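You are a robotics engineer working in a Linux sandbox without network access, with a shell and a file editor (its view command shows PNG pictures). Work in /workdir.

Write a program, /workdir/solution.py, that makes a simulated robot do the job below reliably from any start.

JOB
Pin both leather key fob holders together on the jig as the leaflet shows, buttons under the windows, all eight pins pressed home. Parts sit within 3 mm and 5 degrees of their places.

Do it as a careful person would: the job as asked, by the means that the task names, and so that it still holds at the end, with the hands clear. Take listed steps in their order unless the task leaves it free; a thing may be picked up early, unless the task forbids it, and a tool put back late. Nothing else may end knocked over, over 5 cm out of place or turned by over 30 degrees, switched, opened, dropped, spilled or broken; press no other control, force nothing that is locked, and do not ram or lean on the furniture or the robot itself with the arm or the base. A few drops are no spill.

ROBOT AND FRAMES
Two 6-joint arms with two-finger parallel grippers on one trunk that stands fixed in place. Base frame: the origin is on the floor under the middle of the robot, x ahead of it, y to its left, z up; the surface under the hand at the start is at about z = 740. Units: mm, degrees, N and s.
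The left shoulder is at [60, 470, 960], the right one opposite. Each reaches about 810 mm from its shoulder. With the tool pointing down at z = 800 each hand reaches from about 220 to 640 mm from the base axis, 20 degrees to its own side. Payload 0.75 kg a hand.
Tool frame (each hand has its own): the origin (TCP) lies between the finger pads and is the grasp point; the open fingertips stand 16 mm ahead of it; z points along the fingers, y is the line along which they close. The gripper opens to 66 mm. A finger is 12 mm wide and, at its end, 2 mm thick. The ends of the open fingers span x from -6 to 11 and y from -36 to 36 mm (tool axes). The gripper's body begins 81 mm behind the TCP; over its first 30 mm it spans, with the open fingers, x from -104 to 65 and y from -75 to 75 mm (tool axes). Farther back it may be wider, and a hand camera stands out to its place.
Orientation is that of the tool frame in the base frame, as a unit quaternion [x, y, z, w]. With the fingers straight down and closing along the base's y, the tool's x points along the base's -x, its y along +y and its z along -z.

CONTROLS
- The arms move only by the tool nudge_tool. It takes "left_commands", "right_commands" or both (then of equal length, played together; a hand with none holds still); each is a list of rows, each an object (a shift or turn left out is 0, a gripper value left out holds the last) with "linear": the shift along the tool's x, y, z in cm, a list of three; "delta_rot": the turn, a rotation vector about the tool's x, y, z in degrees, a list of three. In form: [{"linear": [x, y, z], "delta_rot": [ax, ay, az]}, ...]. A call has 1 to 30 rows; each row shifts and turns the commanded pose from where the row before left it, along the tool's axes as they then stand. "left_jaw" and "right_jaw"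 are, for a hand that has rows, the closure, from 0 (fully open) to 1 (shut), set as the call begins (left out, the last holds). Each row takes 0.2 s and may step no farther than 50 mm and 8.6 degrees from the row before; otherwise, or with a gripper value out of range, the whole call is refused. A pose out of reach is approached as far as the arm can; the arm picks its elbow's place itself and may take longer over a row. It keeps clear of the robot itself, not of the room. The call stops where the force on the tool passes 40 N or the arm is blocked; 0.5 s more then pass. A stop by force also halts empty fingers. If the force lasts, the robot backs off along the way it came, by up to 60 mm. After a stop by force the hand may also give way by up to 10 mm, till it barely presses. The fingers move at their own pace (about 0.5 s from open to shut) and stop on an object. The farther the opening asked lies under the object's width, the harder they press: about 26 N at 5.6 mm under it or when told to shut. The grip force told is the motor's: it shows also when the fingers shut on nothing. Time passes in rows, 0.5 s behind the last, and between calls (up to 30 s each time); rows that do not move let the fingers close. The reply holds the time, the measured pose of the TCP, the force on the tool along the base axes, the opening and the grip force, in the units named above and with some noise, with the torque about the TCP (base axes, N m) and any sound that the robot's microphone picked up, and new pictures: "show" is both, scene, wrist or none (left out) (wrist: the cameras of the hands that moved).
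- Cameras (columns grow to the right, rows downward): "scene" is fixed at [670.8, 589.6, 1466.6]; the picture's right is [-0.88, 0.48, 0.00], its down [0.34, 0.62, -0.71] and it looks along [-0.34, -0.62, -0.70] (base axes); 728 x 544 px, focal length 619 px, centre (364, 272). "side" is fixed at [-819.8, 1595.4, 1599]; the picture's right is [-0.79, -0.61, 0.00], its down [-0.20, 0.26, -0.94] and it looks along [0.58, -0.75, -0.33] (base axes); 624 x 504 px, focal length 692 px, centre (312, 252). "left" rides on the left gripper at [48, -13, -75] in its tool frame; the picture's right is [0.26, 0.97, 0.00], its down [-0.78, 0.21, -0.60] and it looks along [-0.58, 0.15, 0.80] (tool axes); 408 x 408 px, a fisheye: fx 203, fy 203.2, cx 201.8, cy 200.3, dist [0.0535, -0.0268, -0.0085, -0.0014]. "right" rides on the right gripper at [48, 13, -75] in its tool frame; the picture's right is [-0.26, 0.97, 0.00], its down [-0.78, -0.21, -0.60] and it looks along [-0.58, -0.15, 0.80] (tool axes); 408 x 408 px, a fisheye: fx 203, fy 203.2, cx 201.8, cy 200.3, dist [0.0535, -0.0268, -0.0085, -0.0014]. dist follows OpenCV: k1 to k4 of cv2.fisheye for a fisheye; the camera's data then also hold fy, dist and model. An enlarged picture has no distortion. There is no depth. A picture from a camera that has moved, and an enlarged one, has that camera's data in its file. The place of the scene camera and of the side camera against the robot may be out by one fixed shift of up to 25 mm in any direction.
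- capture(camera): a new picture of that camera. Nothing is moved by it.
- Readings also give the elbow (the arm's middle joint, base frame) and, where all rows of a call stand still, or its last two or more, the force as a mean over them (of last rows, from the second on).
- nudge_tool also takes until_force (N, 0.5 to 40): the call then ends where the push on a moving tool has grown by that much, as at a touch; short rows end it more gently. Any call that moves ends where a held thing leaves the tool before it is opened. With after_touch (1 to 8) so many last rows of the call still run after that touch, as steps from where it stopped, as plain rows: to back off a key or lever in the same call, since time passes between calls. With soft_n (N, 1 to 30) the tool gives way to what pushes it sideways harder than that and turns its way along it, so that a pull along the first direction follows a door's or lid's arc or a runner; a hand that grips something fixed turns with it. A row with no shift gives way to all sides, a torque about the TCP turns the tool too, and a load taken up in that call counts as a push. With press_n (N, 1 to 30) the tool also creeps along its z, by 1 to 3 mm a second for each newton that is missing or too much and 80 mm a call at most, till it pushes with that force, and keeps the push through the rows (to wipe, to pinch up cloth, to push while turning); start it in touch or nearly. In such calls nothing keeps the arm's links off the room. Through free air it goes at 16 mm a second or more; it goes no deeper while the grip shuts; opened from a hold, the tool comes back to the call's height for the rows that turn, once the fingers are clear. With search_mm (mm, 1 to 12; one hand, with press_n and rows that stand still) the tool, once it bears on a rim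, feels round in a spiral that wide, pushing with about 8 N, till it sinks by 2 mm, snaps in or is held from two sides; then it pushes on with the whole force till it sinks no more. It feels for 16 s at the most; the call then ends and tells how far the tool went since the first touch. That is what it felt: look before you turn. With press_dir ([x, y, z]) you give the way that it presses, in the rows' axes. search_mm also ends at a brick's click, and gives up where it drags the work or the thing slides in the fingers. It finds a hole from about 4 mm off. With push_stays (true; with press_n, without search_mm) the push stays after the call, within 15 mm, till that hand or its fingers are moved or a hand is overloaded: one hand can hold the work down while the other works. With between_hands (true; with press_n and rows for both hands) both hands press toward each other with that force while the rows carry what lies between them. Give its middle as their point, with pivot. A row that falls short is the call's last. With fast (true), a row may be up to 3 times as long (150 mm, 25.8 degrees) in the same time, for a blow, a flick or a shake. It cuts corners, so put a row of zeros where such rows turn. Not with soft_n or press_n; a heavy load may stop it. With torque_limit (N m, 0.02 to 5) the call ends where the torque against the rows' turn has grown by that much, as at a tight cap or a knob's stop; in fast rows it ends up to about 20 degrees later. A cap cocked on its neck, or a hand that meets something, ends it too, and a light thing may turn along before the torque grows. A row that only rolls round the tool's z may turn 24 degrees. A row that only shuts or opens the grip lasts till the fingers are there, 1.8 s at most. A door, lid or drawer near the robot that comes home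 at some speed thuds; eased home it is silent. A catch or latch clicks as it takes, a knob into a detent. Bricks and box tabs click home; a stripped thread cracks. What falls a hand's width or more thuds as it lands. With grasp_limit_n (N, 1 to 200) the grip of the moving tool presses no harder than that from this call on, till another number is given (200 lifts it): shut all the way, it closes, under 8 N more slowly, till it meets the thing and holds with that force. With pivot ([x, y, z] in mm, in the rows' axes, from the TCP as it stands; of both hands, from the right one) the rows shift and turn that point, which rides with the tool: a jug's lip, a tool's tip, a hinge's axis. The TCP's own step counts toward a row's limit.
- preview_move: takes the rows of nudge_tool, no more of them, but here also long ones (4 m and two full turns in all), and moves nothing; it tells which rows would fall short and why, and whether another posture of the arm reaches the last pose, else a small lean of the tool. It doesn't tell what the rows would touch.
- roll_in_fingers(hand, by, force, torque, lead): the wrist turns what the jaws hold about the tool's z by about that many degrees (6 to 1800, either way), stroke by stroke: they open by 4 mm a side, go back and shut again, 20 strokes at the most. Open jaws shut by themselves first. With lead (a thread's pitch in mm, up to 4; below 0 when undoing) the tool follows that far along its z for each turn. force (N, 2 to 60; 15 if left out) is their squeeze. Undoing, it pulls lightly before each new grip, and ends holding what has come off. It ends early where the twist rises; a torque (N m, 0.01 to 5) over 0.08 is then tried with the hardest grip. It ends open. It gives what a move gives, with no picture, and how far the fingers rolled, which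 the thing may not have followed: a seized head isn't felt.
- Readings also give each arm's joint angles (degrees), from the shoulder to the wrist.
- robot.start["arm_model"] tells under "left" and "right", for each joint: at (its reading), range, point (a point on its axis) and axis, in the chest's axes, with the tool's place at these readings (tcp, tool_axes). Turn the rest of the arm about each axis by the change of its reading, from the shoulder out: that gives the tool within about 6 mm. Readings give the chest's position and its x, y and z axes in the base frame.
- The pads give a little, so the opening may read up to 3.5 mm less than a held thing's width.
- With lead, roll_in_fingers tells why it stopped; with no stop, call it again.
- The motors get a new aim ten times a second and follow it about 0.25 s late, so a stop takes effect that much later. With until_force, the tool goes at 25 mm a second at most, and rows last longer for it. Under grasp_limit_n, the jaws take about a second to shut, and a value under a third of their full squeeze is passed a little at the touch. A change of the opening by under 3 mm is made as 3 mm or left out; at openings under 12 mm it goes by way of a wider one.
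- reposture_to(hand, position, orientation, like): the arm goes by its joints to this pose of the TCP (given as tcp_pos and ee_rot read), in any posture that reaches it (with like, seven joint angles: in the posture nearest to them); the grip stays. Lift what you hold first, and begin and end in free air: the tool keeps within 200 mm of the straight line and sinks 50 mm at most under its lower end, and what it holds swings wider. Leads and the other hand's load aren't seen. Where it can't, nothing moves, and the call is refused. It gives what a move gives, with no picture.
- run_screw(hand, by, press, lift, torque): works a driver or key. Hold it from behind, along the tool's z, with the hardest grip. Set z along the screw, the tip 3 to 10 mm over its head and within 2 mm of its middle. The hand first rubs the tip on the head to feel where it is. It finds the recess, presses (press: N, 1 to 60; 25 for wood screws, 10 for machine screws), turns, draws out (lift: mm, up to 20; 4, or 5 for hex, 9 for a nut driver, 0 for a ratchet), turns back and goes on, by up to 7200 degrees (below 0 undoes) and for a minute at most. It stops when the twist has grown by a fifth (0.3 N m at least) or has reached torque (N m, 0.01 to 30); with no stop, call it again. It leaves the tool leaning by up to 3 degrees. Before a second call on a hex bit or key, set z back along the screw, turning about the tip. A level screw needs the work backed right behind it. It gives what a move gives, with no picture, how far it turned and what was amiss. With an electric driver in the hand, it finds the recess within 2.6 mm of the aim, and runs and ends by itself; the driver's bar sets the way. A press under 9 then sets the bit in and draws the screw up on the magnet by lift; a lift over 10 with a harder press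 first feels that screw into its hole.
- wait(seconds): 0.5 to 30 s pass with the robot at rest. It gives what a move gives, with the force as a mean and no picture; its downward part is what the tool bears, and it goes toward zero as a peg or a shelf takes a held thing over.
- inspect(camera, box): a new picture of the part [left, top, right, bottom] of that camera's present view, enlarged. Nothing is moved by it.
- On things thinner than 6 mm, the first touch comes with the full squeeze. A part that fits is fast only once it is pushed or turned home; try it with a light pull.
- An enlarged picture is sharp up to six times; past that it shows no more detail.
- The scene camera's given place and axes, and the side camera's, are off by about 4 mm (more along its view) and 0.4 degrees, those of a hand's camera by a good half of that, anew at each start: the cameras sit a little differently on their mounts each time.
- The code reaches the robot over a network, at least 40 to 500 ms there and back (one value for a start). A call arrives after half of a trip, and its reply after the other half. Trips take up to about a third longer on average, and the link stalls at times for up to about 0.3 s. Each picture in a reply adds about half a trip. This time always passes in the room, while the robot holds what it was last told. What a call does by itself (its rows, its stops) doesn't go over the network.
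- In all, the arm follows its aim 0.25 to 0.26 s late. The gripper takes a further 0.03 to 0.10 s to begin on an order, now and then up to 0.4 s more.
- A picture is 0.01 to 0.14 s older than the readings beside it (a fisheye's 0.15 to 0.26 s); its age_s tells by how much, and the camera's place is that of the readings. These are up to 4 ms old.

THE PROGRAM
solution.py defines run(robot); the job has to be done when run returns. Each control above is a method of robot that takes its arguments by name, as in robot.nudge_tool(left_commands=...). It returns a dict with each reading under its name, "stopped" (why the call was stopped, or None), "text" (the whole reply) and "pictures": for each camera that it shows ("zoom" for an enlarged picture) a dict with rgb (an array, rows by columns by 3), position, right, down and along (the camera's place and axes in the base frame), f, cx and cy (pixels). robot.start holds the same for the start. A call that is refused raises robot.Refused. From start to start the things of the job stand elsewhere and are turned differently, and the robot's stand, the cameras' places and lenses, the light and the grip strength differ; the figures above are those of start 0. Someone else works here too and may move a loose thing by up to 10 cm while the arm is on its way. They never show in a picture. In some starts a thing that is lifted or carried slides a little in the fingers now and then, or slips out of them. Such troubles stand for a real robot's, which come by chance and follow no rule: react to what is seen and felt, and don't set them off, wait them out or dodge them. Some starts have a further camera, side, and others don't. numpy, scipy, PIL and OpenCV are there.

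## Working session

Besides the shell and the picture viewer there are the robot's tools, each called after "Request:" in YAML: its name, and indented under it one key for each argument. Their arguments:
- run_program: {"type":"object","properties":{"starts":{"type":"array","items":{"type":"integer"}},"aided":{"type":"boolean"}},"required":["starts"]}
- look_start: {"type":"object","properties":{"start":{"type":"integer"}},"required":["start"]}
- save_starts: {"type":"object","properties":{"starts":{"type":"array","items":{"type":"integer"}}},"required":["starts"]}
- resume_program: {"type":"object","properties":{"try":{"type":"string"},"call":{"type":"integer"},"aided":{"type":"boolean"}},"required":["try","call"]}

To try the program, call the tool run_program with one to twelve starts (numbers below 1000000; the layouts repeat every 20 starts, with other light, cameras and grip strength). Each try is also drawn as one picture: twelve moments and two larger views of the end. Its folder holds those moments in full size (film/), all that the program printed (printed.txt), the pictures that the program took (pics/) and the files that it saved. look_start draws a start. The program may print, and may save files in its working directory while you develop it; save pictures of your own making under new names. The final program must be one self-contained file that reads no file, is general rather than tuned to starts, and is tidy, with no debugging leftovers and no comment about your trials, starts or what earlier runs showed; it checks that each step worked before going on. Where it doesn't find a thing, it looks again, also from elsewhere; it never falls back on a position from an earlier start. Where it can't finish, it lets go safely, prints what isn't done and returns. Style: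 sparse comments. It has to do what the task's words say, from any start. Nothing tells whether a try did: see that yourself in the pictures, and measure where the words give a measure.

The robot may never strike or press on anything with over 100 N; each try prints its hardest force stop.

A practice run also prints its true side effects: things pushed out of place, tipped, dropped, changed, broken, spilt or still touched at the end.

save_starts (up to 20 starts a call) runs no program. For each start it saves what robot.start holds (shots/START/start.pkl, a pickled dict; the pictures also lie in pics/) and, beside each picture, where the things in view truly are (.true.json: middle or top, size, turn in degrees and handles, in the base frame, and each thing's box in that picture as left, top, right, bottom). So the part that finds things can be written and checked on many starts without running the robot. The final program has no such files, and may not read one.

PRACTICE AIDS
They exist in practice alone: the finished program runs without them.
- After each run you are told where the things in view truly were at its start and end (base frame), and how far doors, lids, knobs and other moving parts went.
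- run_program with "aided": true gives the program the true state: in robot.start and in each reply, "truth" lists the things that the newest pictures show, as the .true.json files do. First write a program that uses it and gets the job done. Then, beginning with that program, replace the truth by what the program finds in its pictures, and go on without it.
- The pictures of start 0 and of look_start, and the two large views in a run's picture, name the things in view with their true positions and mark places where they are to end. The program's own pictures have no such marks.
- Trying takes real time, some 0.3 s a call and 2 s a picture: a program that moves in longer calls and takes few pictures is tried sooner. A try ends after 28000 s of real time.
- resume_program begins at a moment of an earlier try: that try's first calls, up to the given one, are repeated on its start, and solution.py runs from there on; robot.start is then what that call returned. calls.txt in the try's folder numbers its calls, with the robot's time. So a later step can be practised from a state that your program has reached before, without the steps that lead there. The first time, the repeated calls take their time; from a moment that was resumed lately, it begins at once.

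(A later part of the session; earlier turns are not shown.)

```bash
cd /workdir; cat src/e_bench.py src/f_plan.py
```

```text
# ---------------------------------------------------------------- what is where

LYING = rot_y(-90)


def sure(result, share=0.5, count=30):
    return result.share >= share and result.count >= count


class Bench:
    """The model of the bench, kept in step with what the cameras see."""

    def __init__(self, robot):
        self.robot = robot
        self.arms = [Arm(robot, "left"), Arm(robot, "right")]
        self.board = Body("board", board_shape(), pose())
        self.jig = Body("jig", jig_shape(), pose([-9, 0, NEST_Z]))
        self.fixed = [self.board, self.jig] + [Body("rack", rack_shape(), pose([-120, 279 * k, BOARD_Z])) for k in (1, -1)]
        self.fixed.append(Body("rests", rests_shape(), pose()))
        self.leaflet = Body("leaflet", leaflet_shape(), pose([190, -70, TABLE_Z + 2]))
        self.platform = Body("platform", platform_shape(), pose())
        self.parts = {}
        for k, colour in LEATHER.items():
            for kind, shape, y, z in (("plain shell", plain_shape(colour), 155, 765), ("welt", welt_shape(), 243, 759),
                                      ("window shell", window_shape(colour), 331, 759)):
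                self.parts[kind, k] = Body(kind, shape, pose([35, k * y, z]), k)
        self.loose = list(self.parts.values())
        for k, colour in REMOTE.items():
            self.parts["remote", k] = Body("remote", remote_shape(colour), pose([0, 0, BOARD_Z + 8.9]), k)
        self.pin_shape = pin_shape()

    @property
    def pins(self):
        return [body for body in self.loose if body.kind == "pin"]

    def bodies(self, arm=None):
        resting = [b for b in self.loose if all(b is not a.held for a in self.arms)]
        return self.fixed + [self.leaflet, self.platform] + resting + (arm.riders() if arm else [])

    def place_of(self, kind, side):
        return self.jig.pose @ pose([0, side * NEST_Y, LAYERS[kind]])

    def terrain(self, without=None):
        return Terrain([b for b in self.bodies() if b is not without])

    # ---- pictures

    def picture(self, arm, around=None):
        """A new picture from the hand: the whole of it, or enlarged around some points."""
        if around is None:
            view = View(self.robot.capture(camera=arm.side)["pictures"][arm.side])
        else:
            arm.lens.pose = arm.pose @ arm.camera
            uv = arm.lens.project(around)[0]
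            half = np.clip(np.ptp(uv, axis=0).max() / 2, 34, 150)
            middle = np.clip((uv.min(0) + uv.max(0)) / 2, half, arm.lens.size - half)
            box = [int(v) for v in (*(middle - half), *(middle + half))]
            view = View(self.robot.inspect(camera=arm.side, box=box)["pictures"]["zoom"])
        view.pose = arm.pose @ arm.camera
        return view

    def look(self, arm, around=None, skip=None):
        """Takes a wide picture, and a close one if asked, and learns from them where the hand is."""
        marks = [b for b in self.bodies() if b in self.fixed or (b.kind in LAYERS and b is not skip)]
        arm.note(self.robot.wait(seconds=0.5))
        views = [self.picture(arm)]
        self.register(arm, views, marks)
        if around is not None:
            views.append(self.picture(arm, around() if callable(around) else around))
        return views

    def sharpen(self, arm, views, marks):
        """Learns from a close picture just where the hand is against these marks."""
        calibration, scene, T = arm.calibration, self.bodies(arm), arm.pose
        calibration.doubt(0.3)
        result = fit_camera(views[1:], marks, scene, T[:3, 3], calibration.spread(arm.q), 3, arm.riders())
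        if sure(result, 0.45, 30):
            calibration.learn(arm.q, views[1].pose @ inv(arm.camera), result.information)
        for view in views:
            view.pose = arm.pose @ arm.camera

    def register(self, arm, views, marks):
        calibration = arm.calibration
        for doubt in (0.7, 4, 10):
            calibration.doubt(doubt)
            scene, T = self.bodies(arm), arm.pose
            for view in views:
                view.pose = T @ arm.camera
            result = fit_camera(views, marks, scene, T[:3, 3], calibration.spread(arm.q), 4, arm.riders())
            if sure(result, 0.45, 60) or sure(result, 0.8, 30):
                calibration.learn(arm.q, views[0].pose @ inv(arm.camera), result.information)
                return
        raise Trouble(f"the {arm.side} camera can't make out the bench")

    def measure_fingers(self, arm):
        """Finds how the camera sits against the fingertips."""
        tips = apply(arm.pose, box((-8, 14), (-40, 40), (2, 18)))
        view = self.picture(arm, tips)
        scene, T = self.bodies(arm), arm.pose
        result = fit_camera([view], arm.fingers, scene, view.pose[:3, 3].copy(), spread_of(2.5, 0.25), 4)
        if not sure(result, 0.5, 80):
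            raise Trouble(f"the {arm.side} camera can't make out its fingers")
        arm.camera = inv(T) @ view.pose

    def measure_hold(self, arm, views):
        """Finds how the held thing sits in the fingers. Returns how far it has moved in them."""
        body, before = arm.held, arm.hold
        for shift, angle in ((1.5, 3), (5, 12)):
            arm.hold = before
            scene, T = self.bodies(arm), arm.pose
            spread = np.kron(np.eye(2), T[:3, :3]) @ spread_of([shift, 0.5, shift], [0.5 * angle, angle, 0.5 * angle])
            if sure(fit_body(views, body, scene, spread, 4, apply(T, PAD)), 0.55, 25):
                arm.hold = inv(T) @ body.pose
                return
        raise Trouble(f"the {body} can't be made out in the fingers")

    # ---- finding things

    def find_kit(self, view):
        """Finds the board with its kit in a picture, wherever it lies in front of the robot."""
        kit, best = self.fixed + self.loose, (Fit(), view.read)
        starts = [(x, y, 0) for x in range(380, 661, 40) for y in range(-160, 161, 40)]
        for start in sorted(starts, key=lambda p: math.dist(p, (500, -40, 0))):
            view.pose = shifted(view.read, -np.array(start))
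            result = fit_camera([view], kit, kit, self.jig.at, spread_of([20, 20, 12], [0.5, 0.5, 3]), 4)
            if result.count > best[0].count:
                best = result, view.pose
            if sure(result, 0.6, 200):
                break
        if not sure(best[0], 0.4, 150):
            return False
        M = view.read @ inv(best[1])
        M = pose([*apply(M, BOARD_Z * UP)[:2], 0], rot_z(yaw_of(M)))
        for body in kit + [self.leaflet]:
            body.pose = M @ body.pose
        view.pose = M @ best[1]
        return True

    def find_leaflet(self, views):
        tries = []
        for x in (160, 195, 230):
            for y in range(-200, 121, 64):
                self.leaflet.pose = self.board.pose @ pose([x, y, TABLE_Z + 2])
                spread = spread_of([18, 30, 0.1], [0.01, 0.01, 5])
                tries.append((fit_body(views, self.leaflet, self.bodies(), spread).count, self.leaflet.pose))
        self.leaflet.pose = max(tries, key=lambda t: t[0])[1]

    def refit(self, arm, views, body, shift, angle, rounds=3):
        """Fits a thing that lies about, within the freedom that its lying leaves it."""
        level = abs(lean_of(body.pose) - 90 * (body.kind == "pin")) < 2
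        tilt = (1 if body.kind == "pin" else 0.3 + 0.1 * angle) if level else 0.7 * angle
        spread = spread_of([shift, shift, 0.3 + (0.05 if level else 0.4) * shift], [tilt, tilt, angle])
        return fit_body(views, body, self.bodies(arm), spread, rounds)

    def guesses(self, body, place, view):
        """The ways in which a thing spotted at this place may be lying."""
        terrain, eye, rind = self.terrain(body), view.pose[:3, 3], rind_of(body.shape)
        ray, turns = unit(place[:3, 3] - eye), [place[:3, :3], rot_z(180) @ place[:3, :3]]
        near = apply(place, np.vstack([rind, rind * [-1, -1, -1]]) * 1.2)
        floor = terrain.under(near)
        if np.ptp(floor) > 3:
            uphill = np.r_[(floor - floor.mean()) @ near[:, :2], 0]
            for R, angle in [(R, angle) for R in turns for angle in (14, 30)]:
                turns.append(turn(angle * unit(np.cross(-R[:, 2] if body.kind == "pin" else uphill, UP))) @ R)
        poses = []
        for R in turns + [rot_y(180)] * (body.kind == "pin"):
            for dx, dy in ((0, 0), (-6, -6), (-6, 6), (6, -6), (6, 6)):
                at = place[:3, 3]
                for _ in range(2):
                    z = terrain.lowered(body.shape, pose(at + [dx, dy, 0], R))[2, 3]
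                    at = eye + ray * (z - eye[2]) / ray[2]
                if all(M[1] is not R or abs(M[0][2] - z) > 4 for M in poses):
                    poses.append((at, R))
        return [pose(at, R) for at, R in poses]

    def confirm(self, arm, body, place, wide):
        """Looks closely at a place where a thing was spotted, and puts it in the model if it is there."""
        before, body.pose = body.pose, place
        radius = np.linalg.norm(corners_of(body) - body.at, axis=1).max()
        view = self.picture(arm, body.at + radius * np.vstack([np.eye(3), -np.eye(3)]))
        tries = []
        for body.pose in self.guesses(body, place, wide):
            result = self.refit(arm, [view], body, 3, 9, 4)
            tries.append((result.count * result.share, result, body.pose))
        _, result, body.pose = max(tries, key=lambda t: t[0])
        twin = any(b is not body and b.kind == body.kind and math.dist(b.at, body.at) < 9 for b in self.loose)
        if twin or not sure(result, 0.5, 25):
            body.pose = before
            return False
        if body not in self.loose:
            self.loose.append(body)
        return True

    def seek(self, arm, view, body, most=1):
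        """Looks in a wide picture for a thing that is not in the model, or for more pins."""
        rest = {"pin": 752, "remote": BOARD_Z + 8.9, "plain shell": 760}.get(body.kind, 755)
        probe = Body(body.kind, body.shape, pose([0, 0, rest], LYING if body.kind == "pin" else np.eye(3)))
        scene, eye, misses = self.bodies(arm), view.pose[:3, 3], 0
        for place in spot(view, probe, scene, *(self.board.at[:2] + [[-260, -520], [260, 520]])):
            ray = unit(place[:3, 3] - eye)
            first = scene[cast(scene, eye, ray[None])[1][0]]
            if first.kind in ("finger", "palm", "platform", "leaflet") or ray[2] > -0.55:
                continue
            if any(np.linalg.norm(np.cross(b.at - eye, ray)) < 8 for b in self.loose if b.kind == body.kind):
                continue
            if self.confirm(arm, body, place, view):
                body, most = Body("pin", self.pin_shape, pose()), most - 1
            else:
                misses += 1
            if most == 0 or misses == (5 if probe.kind == "pin" else 2):
                return

    @property
    def missing(self):
        return [body for body in self.parts.values() if body not in self.loose]

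    def seek_missing(self, arm, view):
        for body in self.missing:
            self.seek(arm, view, body)
        if len(self.pins) < 8:
            self.seek(arm, view, Body("pin", self.pin_shape, pose()), 8 - len(self.pins))


# ---------------------------------------------------------------- choosing grasps

# For each way to pinch a part: the fingers' turn on it, the width, the height of their lowest corner, a cost.
PINCHES = {"plain shell": [(0, 58, -0.7, 0)], "welt": [(0, 58, 0.6, 0)], "window shell": [(0, 41.5, 3.7, 0)],
           "remote": [(0, 35, -1.5, 0), (90, 58, -1.5, 3)]}
HOVER = 14


def grid(*ranges):
    return [a.ravel().astype(float) for a in np.meshgrid(*ranges, indexing="ij")]


class Grasps:
    """Poses of the tool in a thing's own axes, each with the width pinched, the opening and a cost."""

    def __init__(self, tools, width, opening, cost):
        self.tools = tools
        self.width, self.opening, self.cost = (a + np.zeros(len(tools)) for a in (width, opening, cost))

    def __len__(self):
        return len(self.tools)

    def __getitem__(self, i):
        return Grasps(self.tools[i], self.width[i], self.opening[i], self.cost[i])


def part_grasps(kind):
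    reach = {"remote": 6, "window shell": 12}.get(kind, 24)
    way, tilt, roll, along, sway, wide = grid(range(len(PINCHES[kind])), range(-55, 56, 5), (0, 180), (-1, -0.5, 0, 0.5, 1),
                                              (-30, -15, 0, 15, 30) if kind == "remote" else [0], (1, 0))
    yaw, width, low, cost = np.array(PINCHES[kind])[way.astype(int)].T
    across = hinge(2, yaw) @ hinge(0, sway)
    R = across @ hinge(1, 180 - tilt) @ hinge(2, roll)
    a = np.radians(tilt)
    tip = np.column_stack([along * reach - 4 * (kind == "welt") + 2 * np.sin(a), 0 * a, low + 5 * np.abs(np.sin(a))])
    view = np.abs(tilt + np.where(roll > 0, -25, 25))
    cost = cost + view / 25 + np.abs(along) * 1.5 + np.abs(sway) / 4 + 2 * (1 - wide)
    return Grasps(pose(np.einsum("nij,nj->ni", across, tip) - R @ PAD, R), width,
                  np.minimum(width + np.where(wide, 14, 5), 66), cost)


def pin_grasps(spins):
    """The fingers point along the needle, or off it by bend, from all round."""
    spin, bend, roll, skew, place, wide = grid(spins, (35, 45, 52, 60, 68, 76, 90, 105, 120, 135, 180), (0, 180),
                                               (-30, -15, 0, 15, 30), range(3), (1, 0))
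    z, width, depth, cost = np.array([(0, 12.2, 3.2, 0), (-11, 6, 2.2, 9), (-22, 2.2, 1.5, 12)])[place.astype(int)].T
    R = hinge(2, spin) @ hinge(1, 180 - bend) @ hinge(0, skew) @ hinge(2, roll)
    centre = PAD - np.outer(depth, UP)
    cost = cost + np.abs(bend - 58) / 15 + np.abs(skew) / 3 + 2 * (1 - wide)
    return Grasps(pose(np.outer(z, UP) - np.einsum("nij,nj->ni", R, centre), R), width, width + np.where(wide, 11, 4), cost)


def strain(arm, T):
    """A cost for tool poses that rises near the arm's limits; also the hover above must be in reach."""
    room = np.minimum(*(arm.chain.room(arm.calibration.joints_for(shifted(T, h * UP))) for h in (0, 40)))
    return np.where(room > 5, (np.maximum(24 - room, 0) / 8) ** 2, np.inf)


def crowding(terrain, arm, T, opening):
    clear = terrain.clearance(arm, T, opening)
    return np.where(clear > -0.2, 1.0 * (terrain.clearance(arm, T, opening, 2) < clear - 2), np.inf)


def rate(arm, terrain, places, grasps, extra=0.0, most=1):
    """The cheapest ways to have the hand at one of these places with one of these grasps.

    Returns their costs, and the numbers of their places and grasps.
    """
    T = (places[:, None] @ grasps.tools).reshape(-1, 4, 4)
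    cost = (grasps.cost + np.zeros((len(places), 1)) + extra).ravel()
    cost[T[:, 2, 2] > -0.15] = np.inf
    order = np.argsort(cost)[:np.isfinite(cost).sum()]
    done = np.zeros(0, int)
    for k in range(0, len(order), 400):
        i = order[k:k + 400]
        if len(done) >= most and cost[i[0]] > cost[done[most - 1]]:
            break
        cost[i] += strain(arm, T[i])
        i = i[np.isfinite(cost[i])]
        cost[i] += crowding(terrain, arm, T[i], grasps.opening[i % len(grasps)])
        done = np.r_[done, i[np.isfinite(cost[i])]]
        done = done[np.argsort(cost[done])]
    return (cost[done[:most]], *np.divmod(done[:most], len(grasps)))


def travel(bench, arm, q, **options):
    """Goes to these joint angles, lifting the arm at its shoulder wherever the way is not clear."""
    load = apply(inv(arm.pose) @ arm.riders()[-1].pose, rind_of(arm.held.shape)) if arm.held else ()
    steps = np.array([arm.q] + arm.line(arm.q, q, 20))
    ends = arm.calibration.true_pose(steps)
    reach = np.linalg.norm(ends[:, :2, 3] - arm.chain.shoulder[:2], axis=1)
    clear = bench.terrain().clearance(arm, ends, 66 if not arm.held else arm.gap, 3, load)
    lift = np.degrees(np.maximum(20 - clear, 0) / reach)
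    lift = np.maximum.reduce([lift, np.r_[lift[1:], 0], np.r_[0, lift[:-1]]])
    steps[:, 1] -= lift
    path = list(steps[int(lift[0] == 0):]) + [q] * bool(lift[-1])
    if arm.follow(path, **options):
        raise Trouble(f"the {arm.side} arm was stopped on its way")
```

```bash
cd /workdir; cat src/g_job.py dev/hooks.py dev/e_flat.py dev/mk.sh dev/res.sh dev/x.sh dev/state.py
```

```text
# ---------------------------------------------------------------- the job

def spun_like(place, other):
    """A pin's pose, spun about its own axis to be as near as can be to another."""
    x = place[:3, :3].T @ other[:3, 0]
    return place @ pose(R=rot_z(math.degrees(math.atan2(x[1], x[0]))))


class Job:
    def __init__(self, robot):
        self.robot, self.bench = robot, Bench(robot)
        self.active = None

    def park(self, arm):
        q = arm.chain.inverse(pose([340, arm.sign * 470, 1010], tool_axes(0, 10, -90 * arm.sign)))
        travel(self.bench, arm, q)

    def use(self, arm):
        """One arm works at a time; the other waits at its side."""
        if self.active not in (None, arm):
            self.park(self.active)
        self.active = arm

    def hover(self, arm, x, y, height=1000):
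        """Puts the camera over a place on the board, looking down, as nearly as the arm reaches."""
        self.use(arm)
        eye = apply(self.bench.board.pose, [x, y, height])
        out = eye[:2] - arm.chain.shoulder[:2]
        for short in range(0, 400, 20):
            R = tool_axes(math.degrees(math.atan2(out[1], out[0])) + 35 * arm.sign, 35, 180)
            q = arm.calibration.joints_for(pose(eye - np.r_[short * unit(out), 0] - R @ arm.camera[:3, 3], R))
            if arm.chain.room(q) > 8:
                break
        travel(self.bench, arm, q, opening=66)

    def survey(self):
        bench = self.bench
        for arm in bench.arms:
            q = arm.chain.inverse(pose([340, arm.sign * 470, 1040], tool_axes(0, 10, -90 * arm.sign)))
            arm.follow([q], opening=66)
        scene = View(self.robot.capture(camera="scene")["pictures"]["scene"])
        if not bench.find_kit(scene):
            raise Trouble("the kit was not found")
        bench.find_leaflet([scene])
        for arm in bench.arms:
            for n, (x, y) in enumerate(((0, 290), (0, 80), (-170, 80), (-170, 290))):
                self.hover(arm, x, arm.sign * y)
                view = bench.look(arm)[0]
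                if n == 0:
                    bench.measure_fingers(arm)
                    view = bench.look(arm)[0]
                bench.seek_missing(arm, view)
        bench.platform.pose = pose(np.mean([arm.calibration.x[18:21] for arm in bench.arms], axis=0))
        for arm in bench.arms[::-1]:
            for x, y in ((-100, 190), (-100, 0), (110, 0), (110, 190), (110, 360), (-100, 380)):
                if bench.missing or len(bench.pins) < 8:
                    self.hover(arm, x, arm.sign * y, 960)
                    bench.seek_missing(arm, bench.look(arm)[0])

    # ---- picking up and putting down

    def steer(self, arm, see, point, gate, tolerance, angle):
        """Brings the hand to gate mm over the pose that see() finds for it in new pictures."""
        for n in range(7):
            T = see()
            goal = apply(T, point)
            for _ in range(3):
                if np.linalg.norm(gap_between(arm.pose, T)[3:] * [0.4, 0.4, 1]) < angle * (1 + 0.1 * n):
                    break
                if arm.move(shifted(T, (gate + 10) * UP), still=1):
                    raise Trouble(f"the {arm.side} hand met something")
            miss = apply(arm.pose, point) - goal
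            if n and math.hypot(*miss[:2]) < 1 + tolerance and miss[2] < gate + 3:
                return goal
            arm.home_in(point, goal + gate * UP, max(tolerance, 0.7))
        raise Trouble(f"the {arm.side} hand could not be lined up")

    def sink(self, arm, point, goal):
        """Straight down to the height of goal; returns how far above it the hand stays."""
        for _ in range(2):
            left = (apply(arm.pose, point) - goal)[2]
            if left < 0.4 or arm.slide(-left * UP, 3):
                break
        return (apply(arm.pose, point) - goal)[2]

    def rise(self, arm, height=25, **options):
        start = arm.pose
        arm.follow([arm.calibration.joints_for(shifted(start, h * UP)) for h in np.linspace(0, height, 4)[1:]],
                   free=False, **options)

    def pick(self, arm, body, grasp):
        bench, tool, opening = self.bench, grasp.tools[0], grasp.opening[0]
        self.use(arm)
        gate = np.clip(1 - bench.terrain().clearance(arm, (body.pose @ tool)[None], opening, 4)[0], 5, 22)
        travel(bench, arm, arm.calibration.joints_for(shifted(body.pose @ tool, (gate + HOVER) * UP)), opening=opening)

        def see():
            views, before = bench.look(arm, lambda: corners_of(body, 4), body), body.pose
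            if not sure(bench.refit(arm, views, body, 3, 4, 4), 0.5, 30):
                bench.loose.remove(body)
                raise Trouble(f"the {body} is no longer where it was")
            if body.kind == "pin":
                body.pose = spun_like(body.pose, before)
            return body.pose @ tool

        goal = self.steer(arm, see, PAD, gate, min(0.3 * (opening - grasp.width[0]), 1.2), 1.5)
        arm.home_in(PAD, goal, min(0.3 * (opening - grasp.width[0]), 1.2), 0.6)
        arm.set_jaws(0)
        if abs(arm.gap + 1.5 - grasp.width[0]) > 3:
            arm.set_jaws(opening)
            raise Trouble(f"the fingers missed the {body}")
        arm.held, arm.hold = body, inv(arm.pose) @ body.pose
        arm.hold[1, 3] = (inv(tool))[1, 3]
        self.rise(arm)

    def put(self, arm, place, gate, drop, opening, tolerance=0.5):
        bench, body = self.bench, arm.held
        travel(bench, arm, arm.calibration.joints_for(shifted(place @ inv(arm.hold), (gate + HOVER) * UP)))

        def see():
            views = bench.look(arm, lambda: np.vstack([corners_of(arm.riders()[-1], 4), corners_of(body, 4) - body.at + place[:3, 3]]))
            bench.measure_hold(arm, views)
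            bench.sharpen(arm, views, [b for b in bench.bodies() if b.kind != "pin"])
            bench.measure_hold(arm, views)
            return place @ inv(arm.hold)

        point = arm.hold[:3, 3]
        goal = self.steer(arm, see, point, gate + 1, tolerance, 0.5)
        for _ in range(3):
            arm.home_in(point, goal + gate * UP, 0.3, 0.8)
            if arm.home_in(point, goal + drop * UP, 1.2, 0.8, False, 5):
                break
        arm.set_jaws(opening)
        arm.held, body.pose = None, place
        self.rise(arm)
        views = bench.look(arm, corners_of(body, 6), body)
        bench.sharpen(arm, views, self.bench.fixed)
        return fit_body(views, body, bench.bodies(arm), spread_of(1.5, 2), 4)


# ==== dev hooks
import pickle, time, traceback, functools
np.set_printoptions(precision=2,suppress=True,linewidth=220)
_out=open('dbg.txt','w'); _n=[0]; JOB=[None]; _calls=[0]; _t=[0]
def P(*a): print('[%d %.0f]'%(_calls[0],_t[0]),*[round(float(x),2) if isinstance(x,(float,np.floating)) else x for x in a],file=_out,flush=True)
def overlay(v,bodies,scene,spacing=3):
    e=Edges(v,bodies,scene,3,spacing); im=v.rgb.astype(np.uint8).copy()
    if len(e):
        ok=((e.peaks>0.25)&(np.abs(e.places)<1.5)).any(1)
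        for p,o in zip(e.uv,ok): cv2.circle(im,(int(round((p[0]-.5)*16)),int(round((p[1]-.5)*16))),11,(0,255,255) if o else (255,0,0),-1,cv2.LINE_AA,4)
    return im
def save(tag,v,bodies,scene):
    _n[0]+=1; f='o%03d_%s.jpg'%(_n[0],tag); cv2.imwrite(f,overlay(v,bodies,scene)[...,::-1]); return f
def rel(b):
    M=inv(JOB[0].bench.board.pose)@b.pose
    if b.kind=='pin': return '%s at %s head %.0f pitch %.1f'%(b,M[:3,3],np.degrees(np.arctan2(-M[1,2],-M[0,2])),np.degrees(np.arcsin(-M[2,2])))
    return '%s at %s rot %s'%(b,M[:3,3],turn_of(M[:3,:3]))
def hook(cls,name):
    def deco(f):
        old=getattr(cls,name); setattr(cls,name,lambda *a,**k:f(old,*a,**k)); return f
    return deco
@hook(Bench,'register')
def _(old,self,arm,views,marks):
    T=arm.pose
    try: old(self,arm,views,marks)
    except Trouble: P('REGISTER FAILED',save('regfail',views[0],marks,self.bodies(arm))); raise
    P('  reg',arm.side,gap_between(T,arm.pose),'%.2f/%d'%(_last[0].share,_last[0].count),save('reg',views[0],marks,self.bodies(arm)))
_last=[None]; _fit=fit
def fit(*a,**k):
    _last[0]=_fit(*a,**k); return _last[0]
@hook(Bench,'picture')
def _(old,self,arm,around=None):
    _pic[0]=old(self,arm,around); return _pic[0]
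_pic=[None]
@hook(Bench,'measure_fingers')
def _(old,self,arm):
    c=arm.camera
    try: old(self,arm)
    finally: P('fingers',gap_between(c,arm.camera),'%.2f/%d'%(_last[0].share,_last[0].count),save('fing',_pic[0],arm.fingers,self.bodies(arm)))
@hook(Bench,'confirm')
def _(old,self,arm,body,place,wide):
    ok=old(self,arm,body,place,wide); sc=self.bodies(arm)
    r=fit_body([_pic[0]],body,sc,spread_of(.001,.001),1) if ok else Fit()
    P(' confirm',ok,rel(body) if ok else '%s %s'%(body,place[:3,3]-self.board.at),'%.2f/%d'%(r.share,r.count),save('conf',_pic[0],[body] if ok else [self.board],sc)); return ok
class Spy:
    def __init__(s,r): s.r=r; s.start=r.start; s.Refused=r.Refused; s.truth=r.start.get('truth')
    def __getattr__(s,n):
        def f(**k):
            r=getattr(s.r,n)(**k); _calls[0]+=1; _t[0]=r.get('t',_t[0])
            if r.get('truth'): s.truth=r['truth']
            extra=[l for l in r['text'].split('\n') if not l.startswith(('left','right','chest','t:','stops so far')) and n=='nudge_tool']
            if extra or r.get('stopped'): P('  !!',r.get('stopped'),extra)
            return r
        return f

@hook(Bench,'measure_hold')
def _(old,self,arm,views):
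    h=arm.hold
    try: old(self,arm,views)
    finally: P('  hold moved',gap_between(h,arm.hold),'%.2f/%d'%(_last[0].share,_last[0].count),'gap',arm.gap,save('hold',views[-1],[arm.held]+self.fixed,self.bodies(arm)))
@hook(Bench,'sharpen')
def _(old,self,arm,views,marks):
    T=arm.pose; old(self,arm,views,marks); P('  sharp',gap_between(T,arm.pose),'%.2f/%d'%(_last[0].share,_last[0].count))
@hook(Bench,'refit')
def _(old,self,arm,views,body,*a):
    M=body.pose; r=old(self,arm,views,body,*a)
    if len(views)>1: P('  refit',gap_between(M,body.pose),'%.2f/%d'%(r.share,r.count),save('refit',views[-1],[body]+arm.fingers,self.bodies(arm)))
    return r
@hook(Arm,'home_in')
def _(old,self,point,goal,*a,**k):
    m=apply(self.pose,point)-goal; n=_calls[0]; f=self.force; r=old(self,point,goal,*a,**k); P('  home_in',a,m,'->',apply(self.pose,point)-goal,_calls[0]-n,'calls',r,'dF',self.force-f); return r
@hook(Job,'sink')
def _(old,self,arm,point,goal):
    m=apply(arm.pose,point)-goal; f=arm.force; r=old(self,arm,point,goal); P('  sink',m,'->',apply(arm.pose,point)-goal,'dF',arm.force-f); return r
@hook(Arm,'set_jaws')
def _(old,self,o,**k):
    r=old(self,o,**k); P('  jaws',o,self.gap,self.reply[self.side+'_gripper_force']); return r
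def describe(T):
    z=T[:3,2]; return 'head %.0f tilt %.0f camz %.1f'%(np.degrees(np.arctan2(z[1],z[0])),np.degrees(np.arccos(-z[2])),T[2,0])
@hook(Job,'pick')
def _(old,self,arm,body,grasp):
    P('PICK',arm.side,rel(body),describe(body.pose@grasp.tools[0]),'width',grasp.width,grasp.opening,'cost',grasp.cost); return old(self,arm,body,grasp)
_jl=open('joints.txt','w')
@hook(Arm,'send')
def _(old,self,way,*a,**k):
    c,q,T=self.command,self.q,self.pose; r=old(self,way,*a,**k)
    print(_calls[0],self.side[0],len(way),'dc',self.command-c,'dq',self.q-q,'lag',self.q-self.command,'q',self.q.round(),'sag',self.friction.sag,'play',self.friction.play,'p',self.pose[:3,3]-T[:3,3],file=_jl,flush=True); return r

@hook(Bench,'look')
def _(old,self,arm,*a):
    q=arm.q; r=old(self,arm,*a); print('creep',arm.q-q,file=_jl); return r

_views=[]
def snapshot(job):
    b=job.bench
    st=dict(call=_calls[0],fixed=[x.pose for x in b.fixed],leaflet=b.leaflet.pose,platform=b.platform.pose,
      loose=[(x.kind,x.side,x.pose) for x in b.loose],active=b.arms.index(job.active) if job.active else None,
      arms=[dict(x=a.calibration.x,P=a.calibration.P,camera=a.camera,friction=dict(a.friction.__dict__),command=a.command,chain=dict(a.chain.__dict__),
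                 lens={k:v for k,v in a.lens.__dict__.items() if k!='rgb'},held=b.loose.index(a.held) if a.held else None,hold=a.hold) for a in b.arms])
    pickle.dump(st,open('ck%04d.pkl'%_calls[0],'wb')); P('CHECKPOINT')
    pickle.dump(_views,open('views.pkl','wb'))
def restore(robot,st):
    spy=Spy(robot); start=dict(robot.start); _calls[0]=st['call']
    dummy=dict(rgb=np.zeros((408,408,3)),f=200,cx=200,cy=200,right=[1,0,0],down=[0,1,0],along=[0,0,1],position=[0,0,0])
    start['pictures']={'left':dummy,'right':dummy}; spy.start=start
    job=JOB[0]=Job(spy); b=job.bench
    for x,M in zip(b.fixed,st['fixed']): x.pose=M
    b.leaflet.pose,b.platform.pose,b.loose=st['leaflet'],st['platform'],[]
    for k,s,M in st['loose']:
        x=Body('pin',b.pin_shape,M,s) if k=='pin' else b.parts[k,s]; x.pose=M; b.loose.append(x)
    for a,d in zip(b.arms,st['arms']):
        a.chain.__dict__.update(d['chain']); a.lens.__dict__.update(d['lens']); a.q=None; a.note(start)
        a.calibration.x,a.calibration.P,a.camera,a.command,a.hold=d['x'],d['P'],d['camera'],d['command'],d['hold']; a.friction.__dict__.update(d['friction'])
        a.held=None if d['held'] is None else b.loose[d['held']]
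    job.active=None if st['active'] is None else b.arms[st['active']]
    return job
@hook(Bench,'look')
def _(old,self,arm,*a):
    r=old(self,arm,*a)
    _views.append(dict(call=_calls[0],side=arm.side,views=[dict(v.__dict__,rgb=cv2.imencode('.jpg',v.rgb.astype(np.uint8),[1,97])[1]) for v in r] if KEEP[0] else None,
        bodies=[(x.kind,x.side,x.pose.copy()) for x in self.bodies(arm)],gap=arm.gap,T=arm.pose)); return r
KEEP=[False]
def run(robot):
    job=JOB[0]=Job(Spy(robot)); t=time.process_time(); b=job.bench
    try:
        job.survey(); snapshot(job)
        for kind in LAYERS:
            G=part_grasps(kind)
            for side in (1,-1):
                body=b.parts[kind,side]
                goal=b.place_of(kind,side); ter=b.terrain(); old=body.pose; body.pose=goal; ter2=b.terrain(); body.pose=old; out=[]
                for arm in b.arms:
                    c,_,g=rate(arm,ter,body.pose[None],G,most=300)
                    if len(c)==0: continue
                    H=G[g]; H.cost=c
                    c2,_,g2=rate(arm,ter2,goal[None],H)
                    if len(c2): out.append((c2[0],arm,H[g2]))
                if not out: P('NO PLAN',body); continue
                _,arm,H=min(out,key=lambda o:o[0])
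                job.pick(arm,body,H)
                P('PUT')
                gate,drop={'plain shell':(5.5,1.0),'remote':(7,0.8),'welt':(11,0.8),'window shell':(8,0.8)}[kind]
                r=job.put(arm,goal,gate,drop,H.opening[0])
                P('RESULT',body,gap_between(goal,body.pose),'%.2f/%d'%(r.share,r.count),save('result',_pic[0],[body,b.jig],b.bodies(arm)))
        snapshot(job)
    except Exception: P(traceback.format_exc())
    P('cpu',time.process_time()-t)
#!/bin/bash
# build solution.py from the src modules plus an experiment
cd /workdir; cat src/[a-${UPTO:-z}]_*.py "$@" > solution.py; python -c "import ast;ast.parse(open('solution.py').read())"
#!/bin/bash
# dev/res.sh RUNDIR CALL script : build solution.py that resumes from a checkpoint
cd /workdir; python - "$1" "$2" > /tmp/_state.py <<'X'
import sys,base64,zlib
print("import base64,zlib\nSTATE=pickle.loads(zlib.decompress(base64.b64decode(%r)))"%base64.b64encode(zlib.compress(open('%s/ck%04d.pkl'%(sys.argv[1],int(sys.argv[2])),'rb').read())))
X
shift; shift; dev/mk.sh dev/hooks.py /tmp/_state.py "$@"
#!/bin/bash
# run a dev script on top of the src modules
cd /workdir; f=$(mktemp /tmp/x_XXXX.py); cat src/[a-${UPTO:-z}]_*.py dev/dbg.py dev/scene0.py dev/state.py "$1" > $f; shift; python $f "$@"; rm $f
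class FakeRobot:
    def __init__(s,n): s.start=pickle.load(open(f'/workdir/shots/{n%20}/start.pkl','rb'))
def load_bench(d):
    n=int(d.split('start')[-1]); b=Bench(FakeRobot(n)); st=pickle.load(open(d+'/state.pkl','rb'))
    for x in b.fixed: x.pose=st['board']@x.pose
    b.leaflet.pose=st['leaflet']; b.loose=[]
    for k,s,M in st['loose']:
        x=Body('pin',b.pin_shape,M) if k=='pin' else b.parts[k,s]; x.pose=M; b.loose.append(x)
    for a,(x,P,c) in zip(b.arms,st['cal']): a.calibration.x,a.calibration.P,a.camera=x,P,c
    b.platform.pose=pose(np.mean([a.calibration.x[18:21] for a in b.arms],axis=0))
    return b
def describe(T):
    z=T[:3,2]; return 'head %4.0f tilt %3.0f camz %.1f'%(np.degrees(np.arctan2(z[1],z[0])),np.degrees(np.arccos(-z[2])),T[2,0])
def load_views(d):
    """Saved looks: (side, views, bodies)"""
    out=[]; n=int(d.split('start')[-1]); b=Bench(FakeRobot(n))
    for r in pickle.load(open(d+'/views.pkl','rb')):
        if not r['views']: continue
        vs=[]
        for v in r['views']:
            w=View.__new__(View); w.__dict__.update(v); w.rgb=cv2.imdecode(v['rgb'],1).astype(np.float32); vs.append(w)
        arm=b.arms[r['side']=='right']; sc=[]; racks=[x for x in b.fixed if x.kind=='rack']
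        for k,s,M in r['bodies']:
            shape=b.pin_shape if k=='pin' else b.parts[k,s].shape if k in LAYERS else [x for x in b.fixed+[b.leaflet,b.platform,arm.palm]+arm.fingers if x.kind==k and x.side==s][0].shape
            sc.append(Body(k,shape,M,s))
        out.append((r,vs,sc))
    return out
```

```bash
cd /workdir; cat src/c_vision.py
```

```text
# ---------------------------------------------------------------- fitting the model to pictures

class View:
    """A picture with its lens, and the camera's pose as read and as it is now believed to be."""

    def __init__(self, picture):
        self.rgb = np.asarray(picture["rgb"]).astype(np.float32)
        self.size = np.array(self.rgb.shape[1::-1])
        self.focal = np.array([picture["f"], picture.get("fy", picture["f"])], float)
        self.centre = np.array([picture["cx"], picture["cy"]], float)
        self.dist = picture["dist"] if picture.get("model") == "fisheye" else None
        u, _, vt = np.linalg.svd(np.column_stack([picture["right"], picture["down"], picture["along"]]))
        self.read = pose(picture["position"], u @ vt)
        self.pose = self.read.copy()

    def bend(self, angle):
        k, a2 = self.dist, angle * angle
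        return angle * (1 + a2 * (k[0] + a2 * (k[1] + a2 * (k[2] + a2 * k[3]))))

    def project(self, X):
        """Pixels of points in the base frame, and whether each is in the picture."""
        X = (np.asarray(X, float) - self.pose[:3, 3]) @ self.pose[:3, :3]
        side = np.hypot(X[..., 0], X[..., 1]) + 1e-9
        angle = np.arctan2(side, X[..., 2])
        capped = np.minimum(angle, 1.3)
        radius = np.tan(capped) if self.dist is None else self.bend(capped)
        uv = X[..., :2] * (radius / side)[..., None] * self.focal + self.centre
        return uv, (angle < 1.08) & np.all((uv > 3) & (uv < self.size - 3), axis=-1)

    def rays(self, uv):
        """Unit rays through pixels, in the base frame."""
        xy = (np.asarray(uv, float) - self.centre) / self.focal
        radius = np.linalg.norm(xy, axis=-1) + 1e-9
        if self.dist is None:
            angle = np.arctan(radius)
        else:
            table = np.linspace(0, 1.3, 400)
            angle = np.interp(radius, self.bend(table), table)
        d = np.concatenate([xy * (np.sin(angle) / radius)[..., None], np.cos(angle)[..., None]], axis=-1)
        return d @ self.pose[:3, :3].T

    def on_plane(self, uv, z):
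        d = self.rays(uv)
        return self.pose[:3, 3] + d * ((z - self.pose[2, 3]) / np.minimum(d[..., 2], -1e-3))[..., None]

    def sample(self, uv):
        uv = (uv - 0.5).astype(np.float32)
        return cv2.remap(self.rgb, uv[..., 0], uv[..., 1], cv2.INTER_LINEAR, borderMode=cv2.BORDER_REPLICATE)


def cast(bodies, origin, rays):
    """What each ray meets first: distance, number of the body, expected log colour."""
    depth, owner, colour = np.full(len(rays), np.inf), np.full(len(rays), -1), np.zeros((len(rays), 3))
    for k, body in enumerate(bodies):
        R = body.pose[:3, :3]
        o, d = (origin - body.at) @ R, rays @ R
        for solid in body.shape.solids:
            to = solid.centre - o
            i = np.flatnonzero(to @ to - np.maximum(d @ to, 0) ** 2 < solid.radius ** 2)
            if len(i):
                t, normal = solid.hit(o, d[i])
                first = t < depth[i]
                i = i[first]
                depth[i], owner[i] = t[first], k
                shade = 0.0 if solid.smooth else 0.4 * (np.clip(normal[first] @ R[2], 0, 1)[:, None] - 1)
                colour[i] = LOG_COLOUR[solid.colour] + shade
    return depth, owner, colour


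def silhouette(solid, eye):
    local = (solid.points - eye) @ frame_along(solid.centre - eye)
    flat = (1000 * local[:, :2] / np.maximum(local[:, 2:], 1)).astype(np.float32)
    return along_loop(solid.points[cv2.convexHull(flat, returnPoints=False)[:, 0]], 0.6)


TONE = np.array([[1 / 3, 1 / 3, 1 / 3], [1, -1, 0], [0, 1, -1]]) / np.array([[0.25], [0.1], [0.1]])


class Edges:
    """Visible edge points of some bodies in a view, each with a search line across it."""

    def __init__(self, view, bodies, scene, reach, spacing=5.0):
        self.view, eye = view, view.pose[:3, 3]
        X, D, ink, size, who, line = [], [], [], [], [], []
        for body in bodies:
            lines = body.shape.lines + [silhouette(s, apply(inv(body.pose), eye)) + (None, 99)
                                        for s in body.shape.solids if s.smooth]
            for n, (points, directions, mark, extent) in enumerate(lines):
                X.append(apply(body.pose, points))
                D.append(directions @ body.pose[:3, :3].T)
                ink.append(np.broadcast_to(np.nan if mark is None else mark, (len(points), 3)))
                size.append(np.full(len(points), extent))
                who.append(np.full(len(points), scene.index(body)))
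                line.append(np.full(len(points), n))
        X, D, ink, size, who, line = (np.concatenate(a) for a in (X, D, ink, size, who, line))
        uv, seen = view.project(X)
        marked = ~np.isnan(ink[:, 0])
        distance = np.linalg.norm(X - eye, axis=1)
        seen &= size * view.focal[0] / distance > 7
        run = np.cumsum(np.minimum(np.linalg.norm(np.diff(uv, axis=0, prepend=uv[:1]), axis=1)
                                   * np.where(marked, 2, 1), spacing) / spacing).astype(int)
        i = np.flatnonzero(seen & (np.diff(run, prepend=-1) > 0))
        X, D, ink, who, line, uv, marked, distance = (a[i] for a in (X, D, ink, who, line, uv, marked, distance))
        tangent = unit(view.project(X + 0.05 * D)[0] - uv)
        across = np.column_stack([tangent[:, 1], -tangent[:, 0]])
        inward = view.project(X + 0.05 * np.cross(UP, D))[0] - uv
        across[marked & (np.sum(inward * across, 1) < 0)] *= -1
        n = len(X)
        depth, owner, colour = cast(scene, eye, view.rays(np.vstack([uv + 1.5 * across, uv - 1.5 * across])))
        depth, owner = depth.reshape(2, n), owner.reshape(2, n)
        step = np.where(marked[:, None], ink, colour[:n]) - colour[n:]
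        slack = 1.5 + 6 * distance / view.focal[0]
        mine = (owner == who) & (np.abs(depth - distance) < np.where(marked, slack, slack + 5))
        keep = mine.any(0) & (depth.min(0) > distance - slack - np.where(marked, 0, 5)) & (owner.min(0) >= 0)
        keep &= np.linalg.norm(step @ TONE.T, axis=1) > 0.5
        self.X, self.uv, self.across, self.tangent = X[keep], uv[keep], across[keep], tangent[keep]
        self.who, self.line, self.marked = who[keep], line[keep], marked[keep]
        self.offsets = np.arange(-reach, reach + 1.0)
        if keep.any():
            self.measure(step[keep] @ TONE.T)

    def __len__(self):
        return len(self.X)

    def measure(self, expected):
        """How well each place on each search line matches the expected change of colour."""
        t = np.arange(self.offsets[0] - 2, self.offsets[-1] + 3)
        line = self.uv[:, None] + t[None, :, None] * self.across[:, None]
        side = np.where(self.marked, 0.4, 1.2)[:, None, None] * self.tangent[:, None]
        rgb = sum(self.view.sample(line + k * side) for k in (-1, 0, 1)) / 3
        tone = np.log(rgb + 6) @ TONE.T
        change = tone[:, 4:] - tone[:, :-4]
        strength = np.linalg.norm(expected, axis=1)[:, None]
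        agree = np.einsum("ntc,nc->nt", change, expected) / strength
        cosine = agree / (np.linalg.norm(change, axis=2) + 1e-6)
        self.score = np.clip(agree / np.maximum(0.6 * strength, 0.8), 0, 1) * np.clip(cosine, 0, 1) ** 2
        slope = np.linalg.norm(rgb[:, 2:] - rgb[:, :-2], axis=2)
        before, middle, after = slope[:, :-2], slope[:, 1:-1], slope[:, 2:]
        peak = (middle >= before) & (middle > after)
        self.places = self.offsets + np.where(peak, 0.5 * (before - after) / np.minimum(before - 2 * middle + after, -1e-6), 0)
        self.peaks = np.where(peak, self.score, 0)

    def jacobian(self, centre):
        """Pixels across the edge for each mm and degree that the points move about centre."""
        g = np.column_stack([np.sum((self.view.project(self.X + 0.05 * e)[0] - self.uv) * self.across, 1) / 0.05
                             for e in np.eye(3)])
        return np.hstack([g, np.radians(np.cross(self.X - centre, g))])


def search(edges, J, spread, rng):
    """The motion, within the prior's spread, that lays most edge points on matching edges."""
    score, reach = np.vstack([e.score for e in edges]), int(edges[0].offsets[-1])
    pick = rng.permutation(len(J))[:450]
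    score, A = score[pick].astype(np.float32), (J[pick] @ spread).astype(np.float32)
    rows = np.arange(len(A))[None]
    mean, root = np.zeros(spread.shape[1]), np.eye(spread.shape[1])
    for _ in range(9):
        width = float(np.clip(0.3 * np.sqrt(np.median(np.sum((A @ root) ** 2, 1))), 0.7, 6))
        field = cv2.GaussianBlur(cv2.dilate(score, np.ones((1, 2 * int(width) + 1))), (0, 1), width)
        field[:, [0, -1]] = field.mean(1, keepdims=True)
        z = mean + rng.standard_normal((700, len(mean))) @ root.T
        index = np.clip(np.rint(z.astype(np.float32) @ A.T), -reach, reach).astype(int) + reach
        merit = field[rows, index].mean(1) - 0.003 * np.sum(z * z, 1)
        best = z[np.argsort(-merit)[:35]]
        mean, root = best.mean(0), np.linalg.cholesky(1.3 * np.cov(best.T) + 1e-6 * np.eye(len(mean)))
    return mean


class Fit:
    """Outcome of a fit: share of edge points matched, their number, and the pose's information."""

    def __init__(self, share=0.0, count=0, information=None, centre=None):
        self.share, self.count, self.centre = share, count, centre
        self.information = np.zeros((6, 6)) if information is None else information


def fit(views, bodies, scene, centre, spread, move, rounds=3):
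    """Finds the motion of the bodies against the views; move(M) carries out each step of it.

    The columns of spread are one standard deviation of the motion (shift, turn about centre).
    """
    rng = np.random.default_rng(0)
    total, result = np.zeros(spread.shape[1]), Fit()
    for k in range(rounds):
        reach = 5
        if k < rounds - 1:
            probe = [Edges(v, bodies, scene, 1, 15) for v in views]
            wander = [np.linalg.norm(e.jacobian(centre) @ spread, axis=1) for e in probe if len(e)]
            if not wander:
                return Fit()
            reach = int(np.clip(2.5 * np.percentile(np.concatenate(wander), 80) / 4 ** k, 5, 90))
        edges = [e for e in (Edges(v, bodies, scene, reach) for v in views) if len(e)]
        if sum(map(len, edges)) < 8:
            return Fit()
        J = np.vstack([e.jacobian(centre) for e in edges])
        places, peaks = np.vstack([e.places for e in edges]), np.vstack([e.peaks for e in edges])
        A, rows = J @ spread, np.arange(len(J))
        z = search(edges, J, spread / 4 ** k, rng) / 4 ** k if reach > 6 else np.zeros(len(total))
        for width in (3, 2.5, 2, 1.5, 1.2, 1, 1):
            miss = places - (A @ z)[:, None]
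            liking = peaks / (1 + (miss / width) ** 2) ** 2
            j = liking.argmax(1)
            w = 0.3 * liking[rows, j]
            z = np.linalg.solve((A.T * w) @ A + np.eye(len(z)), (A.T * w) @ places[rows, j] - total)
        total += z
        move(twist(spread @ z, centre))
        matched = (np.abs(miss[rows, j]) < 1.5) & (peaks[rows, j] > 0.25)
        result = Fit(matched.mean(), int(matched.sum()), (J.T * w) @ J, centre)
    return result


def spread_of(shift, angle):
    return np.diag(np.r_[np.broadcast_to(shift, 3), np.broadcast_to(angle, 3)].astype(float))


def fit_camera(views, bodies, scene, centre, spread, rounds=3, riders=()):
    """Moves the views, and the bodies that ride with them, until they see the bodies where they are."""
    def move(M):
        for thing in (*views, *riders):
            thing.pose = inv(M) @ thing.pose
    return fit(views, bodies, scene, centre, spread, move, rounds)


def fit_body(views, body, scene, spread, rounds=3, centre=None):
    def move(M):
        body.pose = M @ body.pose
    others = [b for b in scene if b is not body]
    return fit(views, [body], others + [body], body.at.copy() if centre is None else centre, spread, move, rounds)


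def board_colour(view, scene):
    """The log colour of the board in this picture, which everything else is judged against."""
    uv = (np.mgrid[0:1:40j, 0:1:40j].reshape(2, -1).T * 0.9 + 0.05) * view.size
    colour = cast(scene, view.pose[:3, 3], view.rays(uv))[2]
    seen = np.log(view.sample(uv[None])[0] + 6) - colour
    on_board = np.all(np.abs(colour) < 0.01, axis=1) & view.project(view.pose[:3, 3] + view.rays(uv))[1]
    return np.median(seen[on_board] if on_board.sum() > 20 else seen, axis=0)


def spot(view, body, scene, low, high):
    """Poses between two corners on the bench where the picture has the body's colour in the body's form."""
    cell, solid = 1.5, body.shape.solids[0]
    level = body.at[2] + solid.centre[2] * body.pose[2, 2]
    x, y = np.meshgrid(np.arange(low[0], high[0], cell), np.arange(low[1], high[1], cell), indexing="ij")
    uv, seen = view.project(np.stack([x, y, np.full(x.shape, level)], -1))
    off = np.log(view.sample(uv) + 6) - board_colour(view, scene) - LOG_COLOUR[solid.colour]
    yellower = off[..., 1] - off[..., 2]
    if solid.colour == "brass":
        yellower = np.minimum(yellower - 0.1, 0)
    unlike = (off.mean(-1) / 0.6) ** 2 + ((off[..., 0] - off[..., 1]) / 0.2) ** 2 + (yellower / 0.25) ** 2
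    likeness = (np.exp(-unlike / 2) * seen).astype(np.float32)
    for known in scene:
        if known.kind == "pin" or known.kind in LAYERS:
            cover = np.zeros(x.shape, np.uint8)
            for part in known.shape.solids:
                rays = apply(known.pose, part.points) - view.pose[:3, 3]
                on_level = view.pose[:2, 3] + rays[:, :2] * (level - view.pose[2, 3]) / np.minimum(rays[:, 2:], -1)
                cv2.fillConvexPoly(cover, cv2.convexHull(((on_level - low)[:, ::-1] / cell).astype(np.int32)), 1)
            likeness[cv2.dilate(cover, np.ones((5, 5))) > 0] *= 0 if known.kind == body.kind else 0.6

    n = int(np.linalg.norm(solid.points, axis=1).max() / cell) + 12
    grid = np.mgrid[-n:n + 1, -n:n + 1, 0:1].reshape(3, -1).T * cell
    scores, yaws = [], np.arange(0, 360, 15)
    for yaw in yaws:
        turned = Body(body.kind, body.shape, pose(R=rot_z(yaw) @ body.pose[:3, :3]))
        _, owner, colour = cast([turned], 1000 * UP, unit(grid - 1000 * UP))
        hue = colour - LOG_COLOUR[solid.colour]
        inside = ((owner == 0) & (np.ptp(hue, axis=1) < 0.01)).reshape(2 * n + 1, -1).astype(np.float32)
        around = cv2.dilate(inside, np.ones((9, 9))) - cv2.dilate(inside, np.ones((3, 3)))
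        scores.append(cv2.filter2D(likeness, -1, inside / inside.sum() - around / around.sum()))
    best = np.max(scores, axis=0)
    if solid.colour == "brass":
        too_wide = cv2.blur(likeness, (25, 25)) > 0.3
        best[cv2.dilate(too_wide.astype(np.uint8), np.ones((31, 31))) > 0] *= 0.3
    while best.max() > 0.18:
        i, j = np.unravel_index(best.argmax(), best.shape)
        yaw = yaws[np.argmax([s[i, j] for s in scores])]
        yield pose([x[i, j], y[i, j], body.at[2]], rot_z(yaw) @ body.pose[:3, :3])
        best[np.hypot(x - x[i, j], y - y[i, j]) < 0.6 * solid.radius + 5] = 0
```

```bash
cd /workdir; ls runs/026_start1 | grep -v '^o[0-9]' | head -30; ls runs/026_start1/film; tail -25 runs/026_start1/dbg.txt | cut -c1-200; cat runs/026_start1/printed.txt | tail -30 | cut -c1-200
```

```text
calls.txt
ck0056.pkl
ck0562.pkl
dbg.txt
film
film.png
joints.txt
pics
printed.txt
solution.py
views.pkl
00_0s.png
01_31s.png
02_64s.png
03_106s.png
04_151s.png
05_189s.png
06_262s.png
07_331s.png
08_462s.png
09_637s.png
10_708s.png
11_803s.png
[509 739]   reg right [ 0.33  0.01  0.67 -0.04 -0.08  0.04] 0.92/200 o125_reg.jpg
[510 739]   refit [ 0.02 -0.31  0.22 -0.01 -0.12  0.  ] 0.83/368 o126_refit.jpg
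[518 751]   home_in (1.2,) [-1.73  4.63 11.66] -> [ 0.27  0.32 -0.11] 8 calls True dF [ 2.51  0.77 -0.13]
[520 752]   reg right [-0.14  0.15  0.03 -0.02  0.02  0.02] 0.96/198 o127_reg.jpg
[521 752]   refit [ 0.11  0.04  0.2  -0.02 -0.07 -0.04] 0.79/368 o128_refit.jpg
[535 769]   home_in (1.2, 0.6) [-0.19  0.42  9.31] -> [0.08 0.35 2.84] 14 calls False dF [ 0.81  0.69 -2.28]
[536 771]   jaws 0 40.5 33.1
[537 772] PUT
[540 778]   reg right [ 0.19  0.01  0.21  0.02 -0.05 -0.06] 0.80/302 o129_reg.jpg
[541 778]   hold moved [-0.71 -0.02 -0.04 -0.24  0.26 -0.04] 0.76/291 gap 40.5 o130_hold.jpg
[541 778]   sharp [ 0.07  0.06 -0.07  0.05  0.05 -0.03] 0.78/244
[541 778]   hold moved [-0.01 -0.01 -0.01 -0.1   0.04 -0.02] 0.76/291 gap 40.5 o131_hold.jpg
[544 784]   home_in (0.7,) [ 2.75 -1.89 10.82] -> [-0.5   0.41  0.81] 2 calls True dF [-2.3 -2.1 -1. ]
[546 785]   reg right [ 0.   -0.21  0.06 -0.07 -0.01  0.05] 0.77/294 o132_reg.jpg
[547 785]   hold moved [ 0.02  0.01 -0.07 -0.2   0.11 -0.07] 0.88/337 gap 40.5 o133_hold.jpg
[547 785]   sharp [ 0.16 -0.04  0.11  0.02 -0.02 -0.01] 0.76/228
[547 785]   hold moved [-0.   -0.01  0.01 -0.03  0.01 -0.  ] 0.88/339 gap 40.5 o134_hold.jpg
[555 795]   home_in (0.3, 0.8) [-0.52  0.25  1.94] -> [-0.17  0.09 -0.38] 8 calls True dF [0.78 1.59 0.75]
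[557 798]   home_in (1.2, 0.8, False, 5) [-0.17  0.09  6.82] -> [ 0.03 -0.28  0.42] 2 calls True dF [-0.7 -1.3 -1.3]
[558 800]   jaws 55.5 55.4 0.1
[561 802]   reg right [ 0.03 -0.26  0.07 -0.    0.05 -0.02] 0.76/386 o135_reg.jpg
[562 802]   sharp [ 0.22 -0.07  0.18 -0.01 -0.02 -0.02] 0.95/235
[562 802] RESULT green window shell [ 0.17 -0.38  0.39 -0.28 -0.35  0.04] 0.94/470 o136_result.jpg
[562 802] CHECKPOINT
[562 802] cpu 29.45
```

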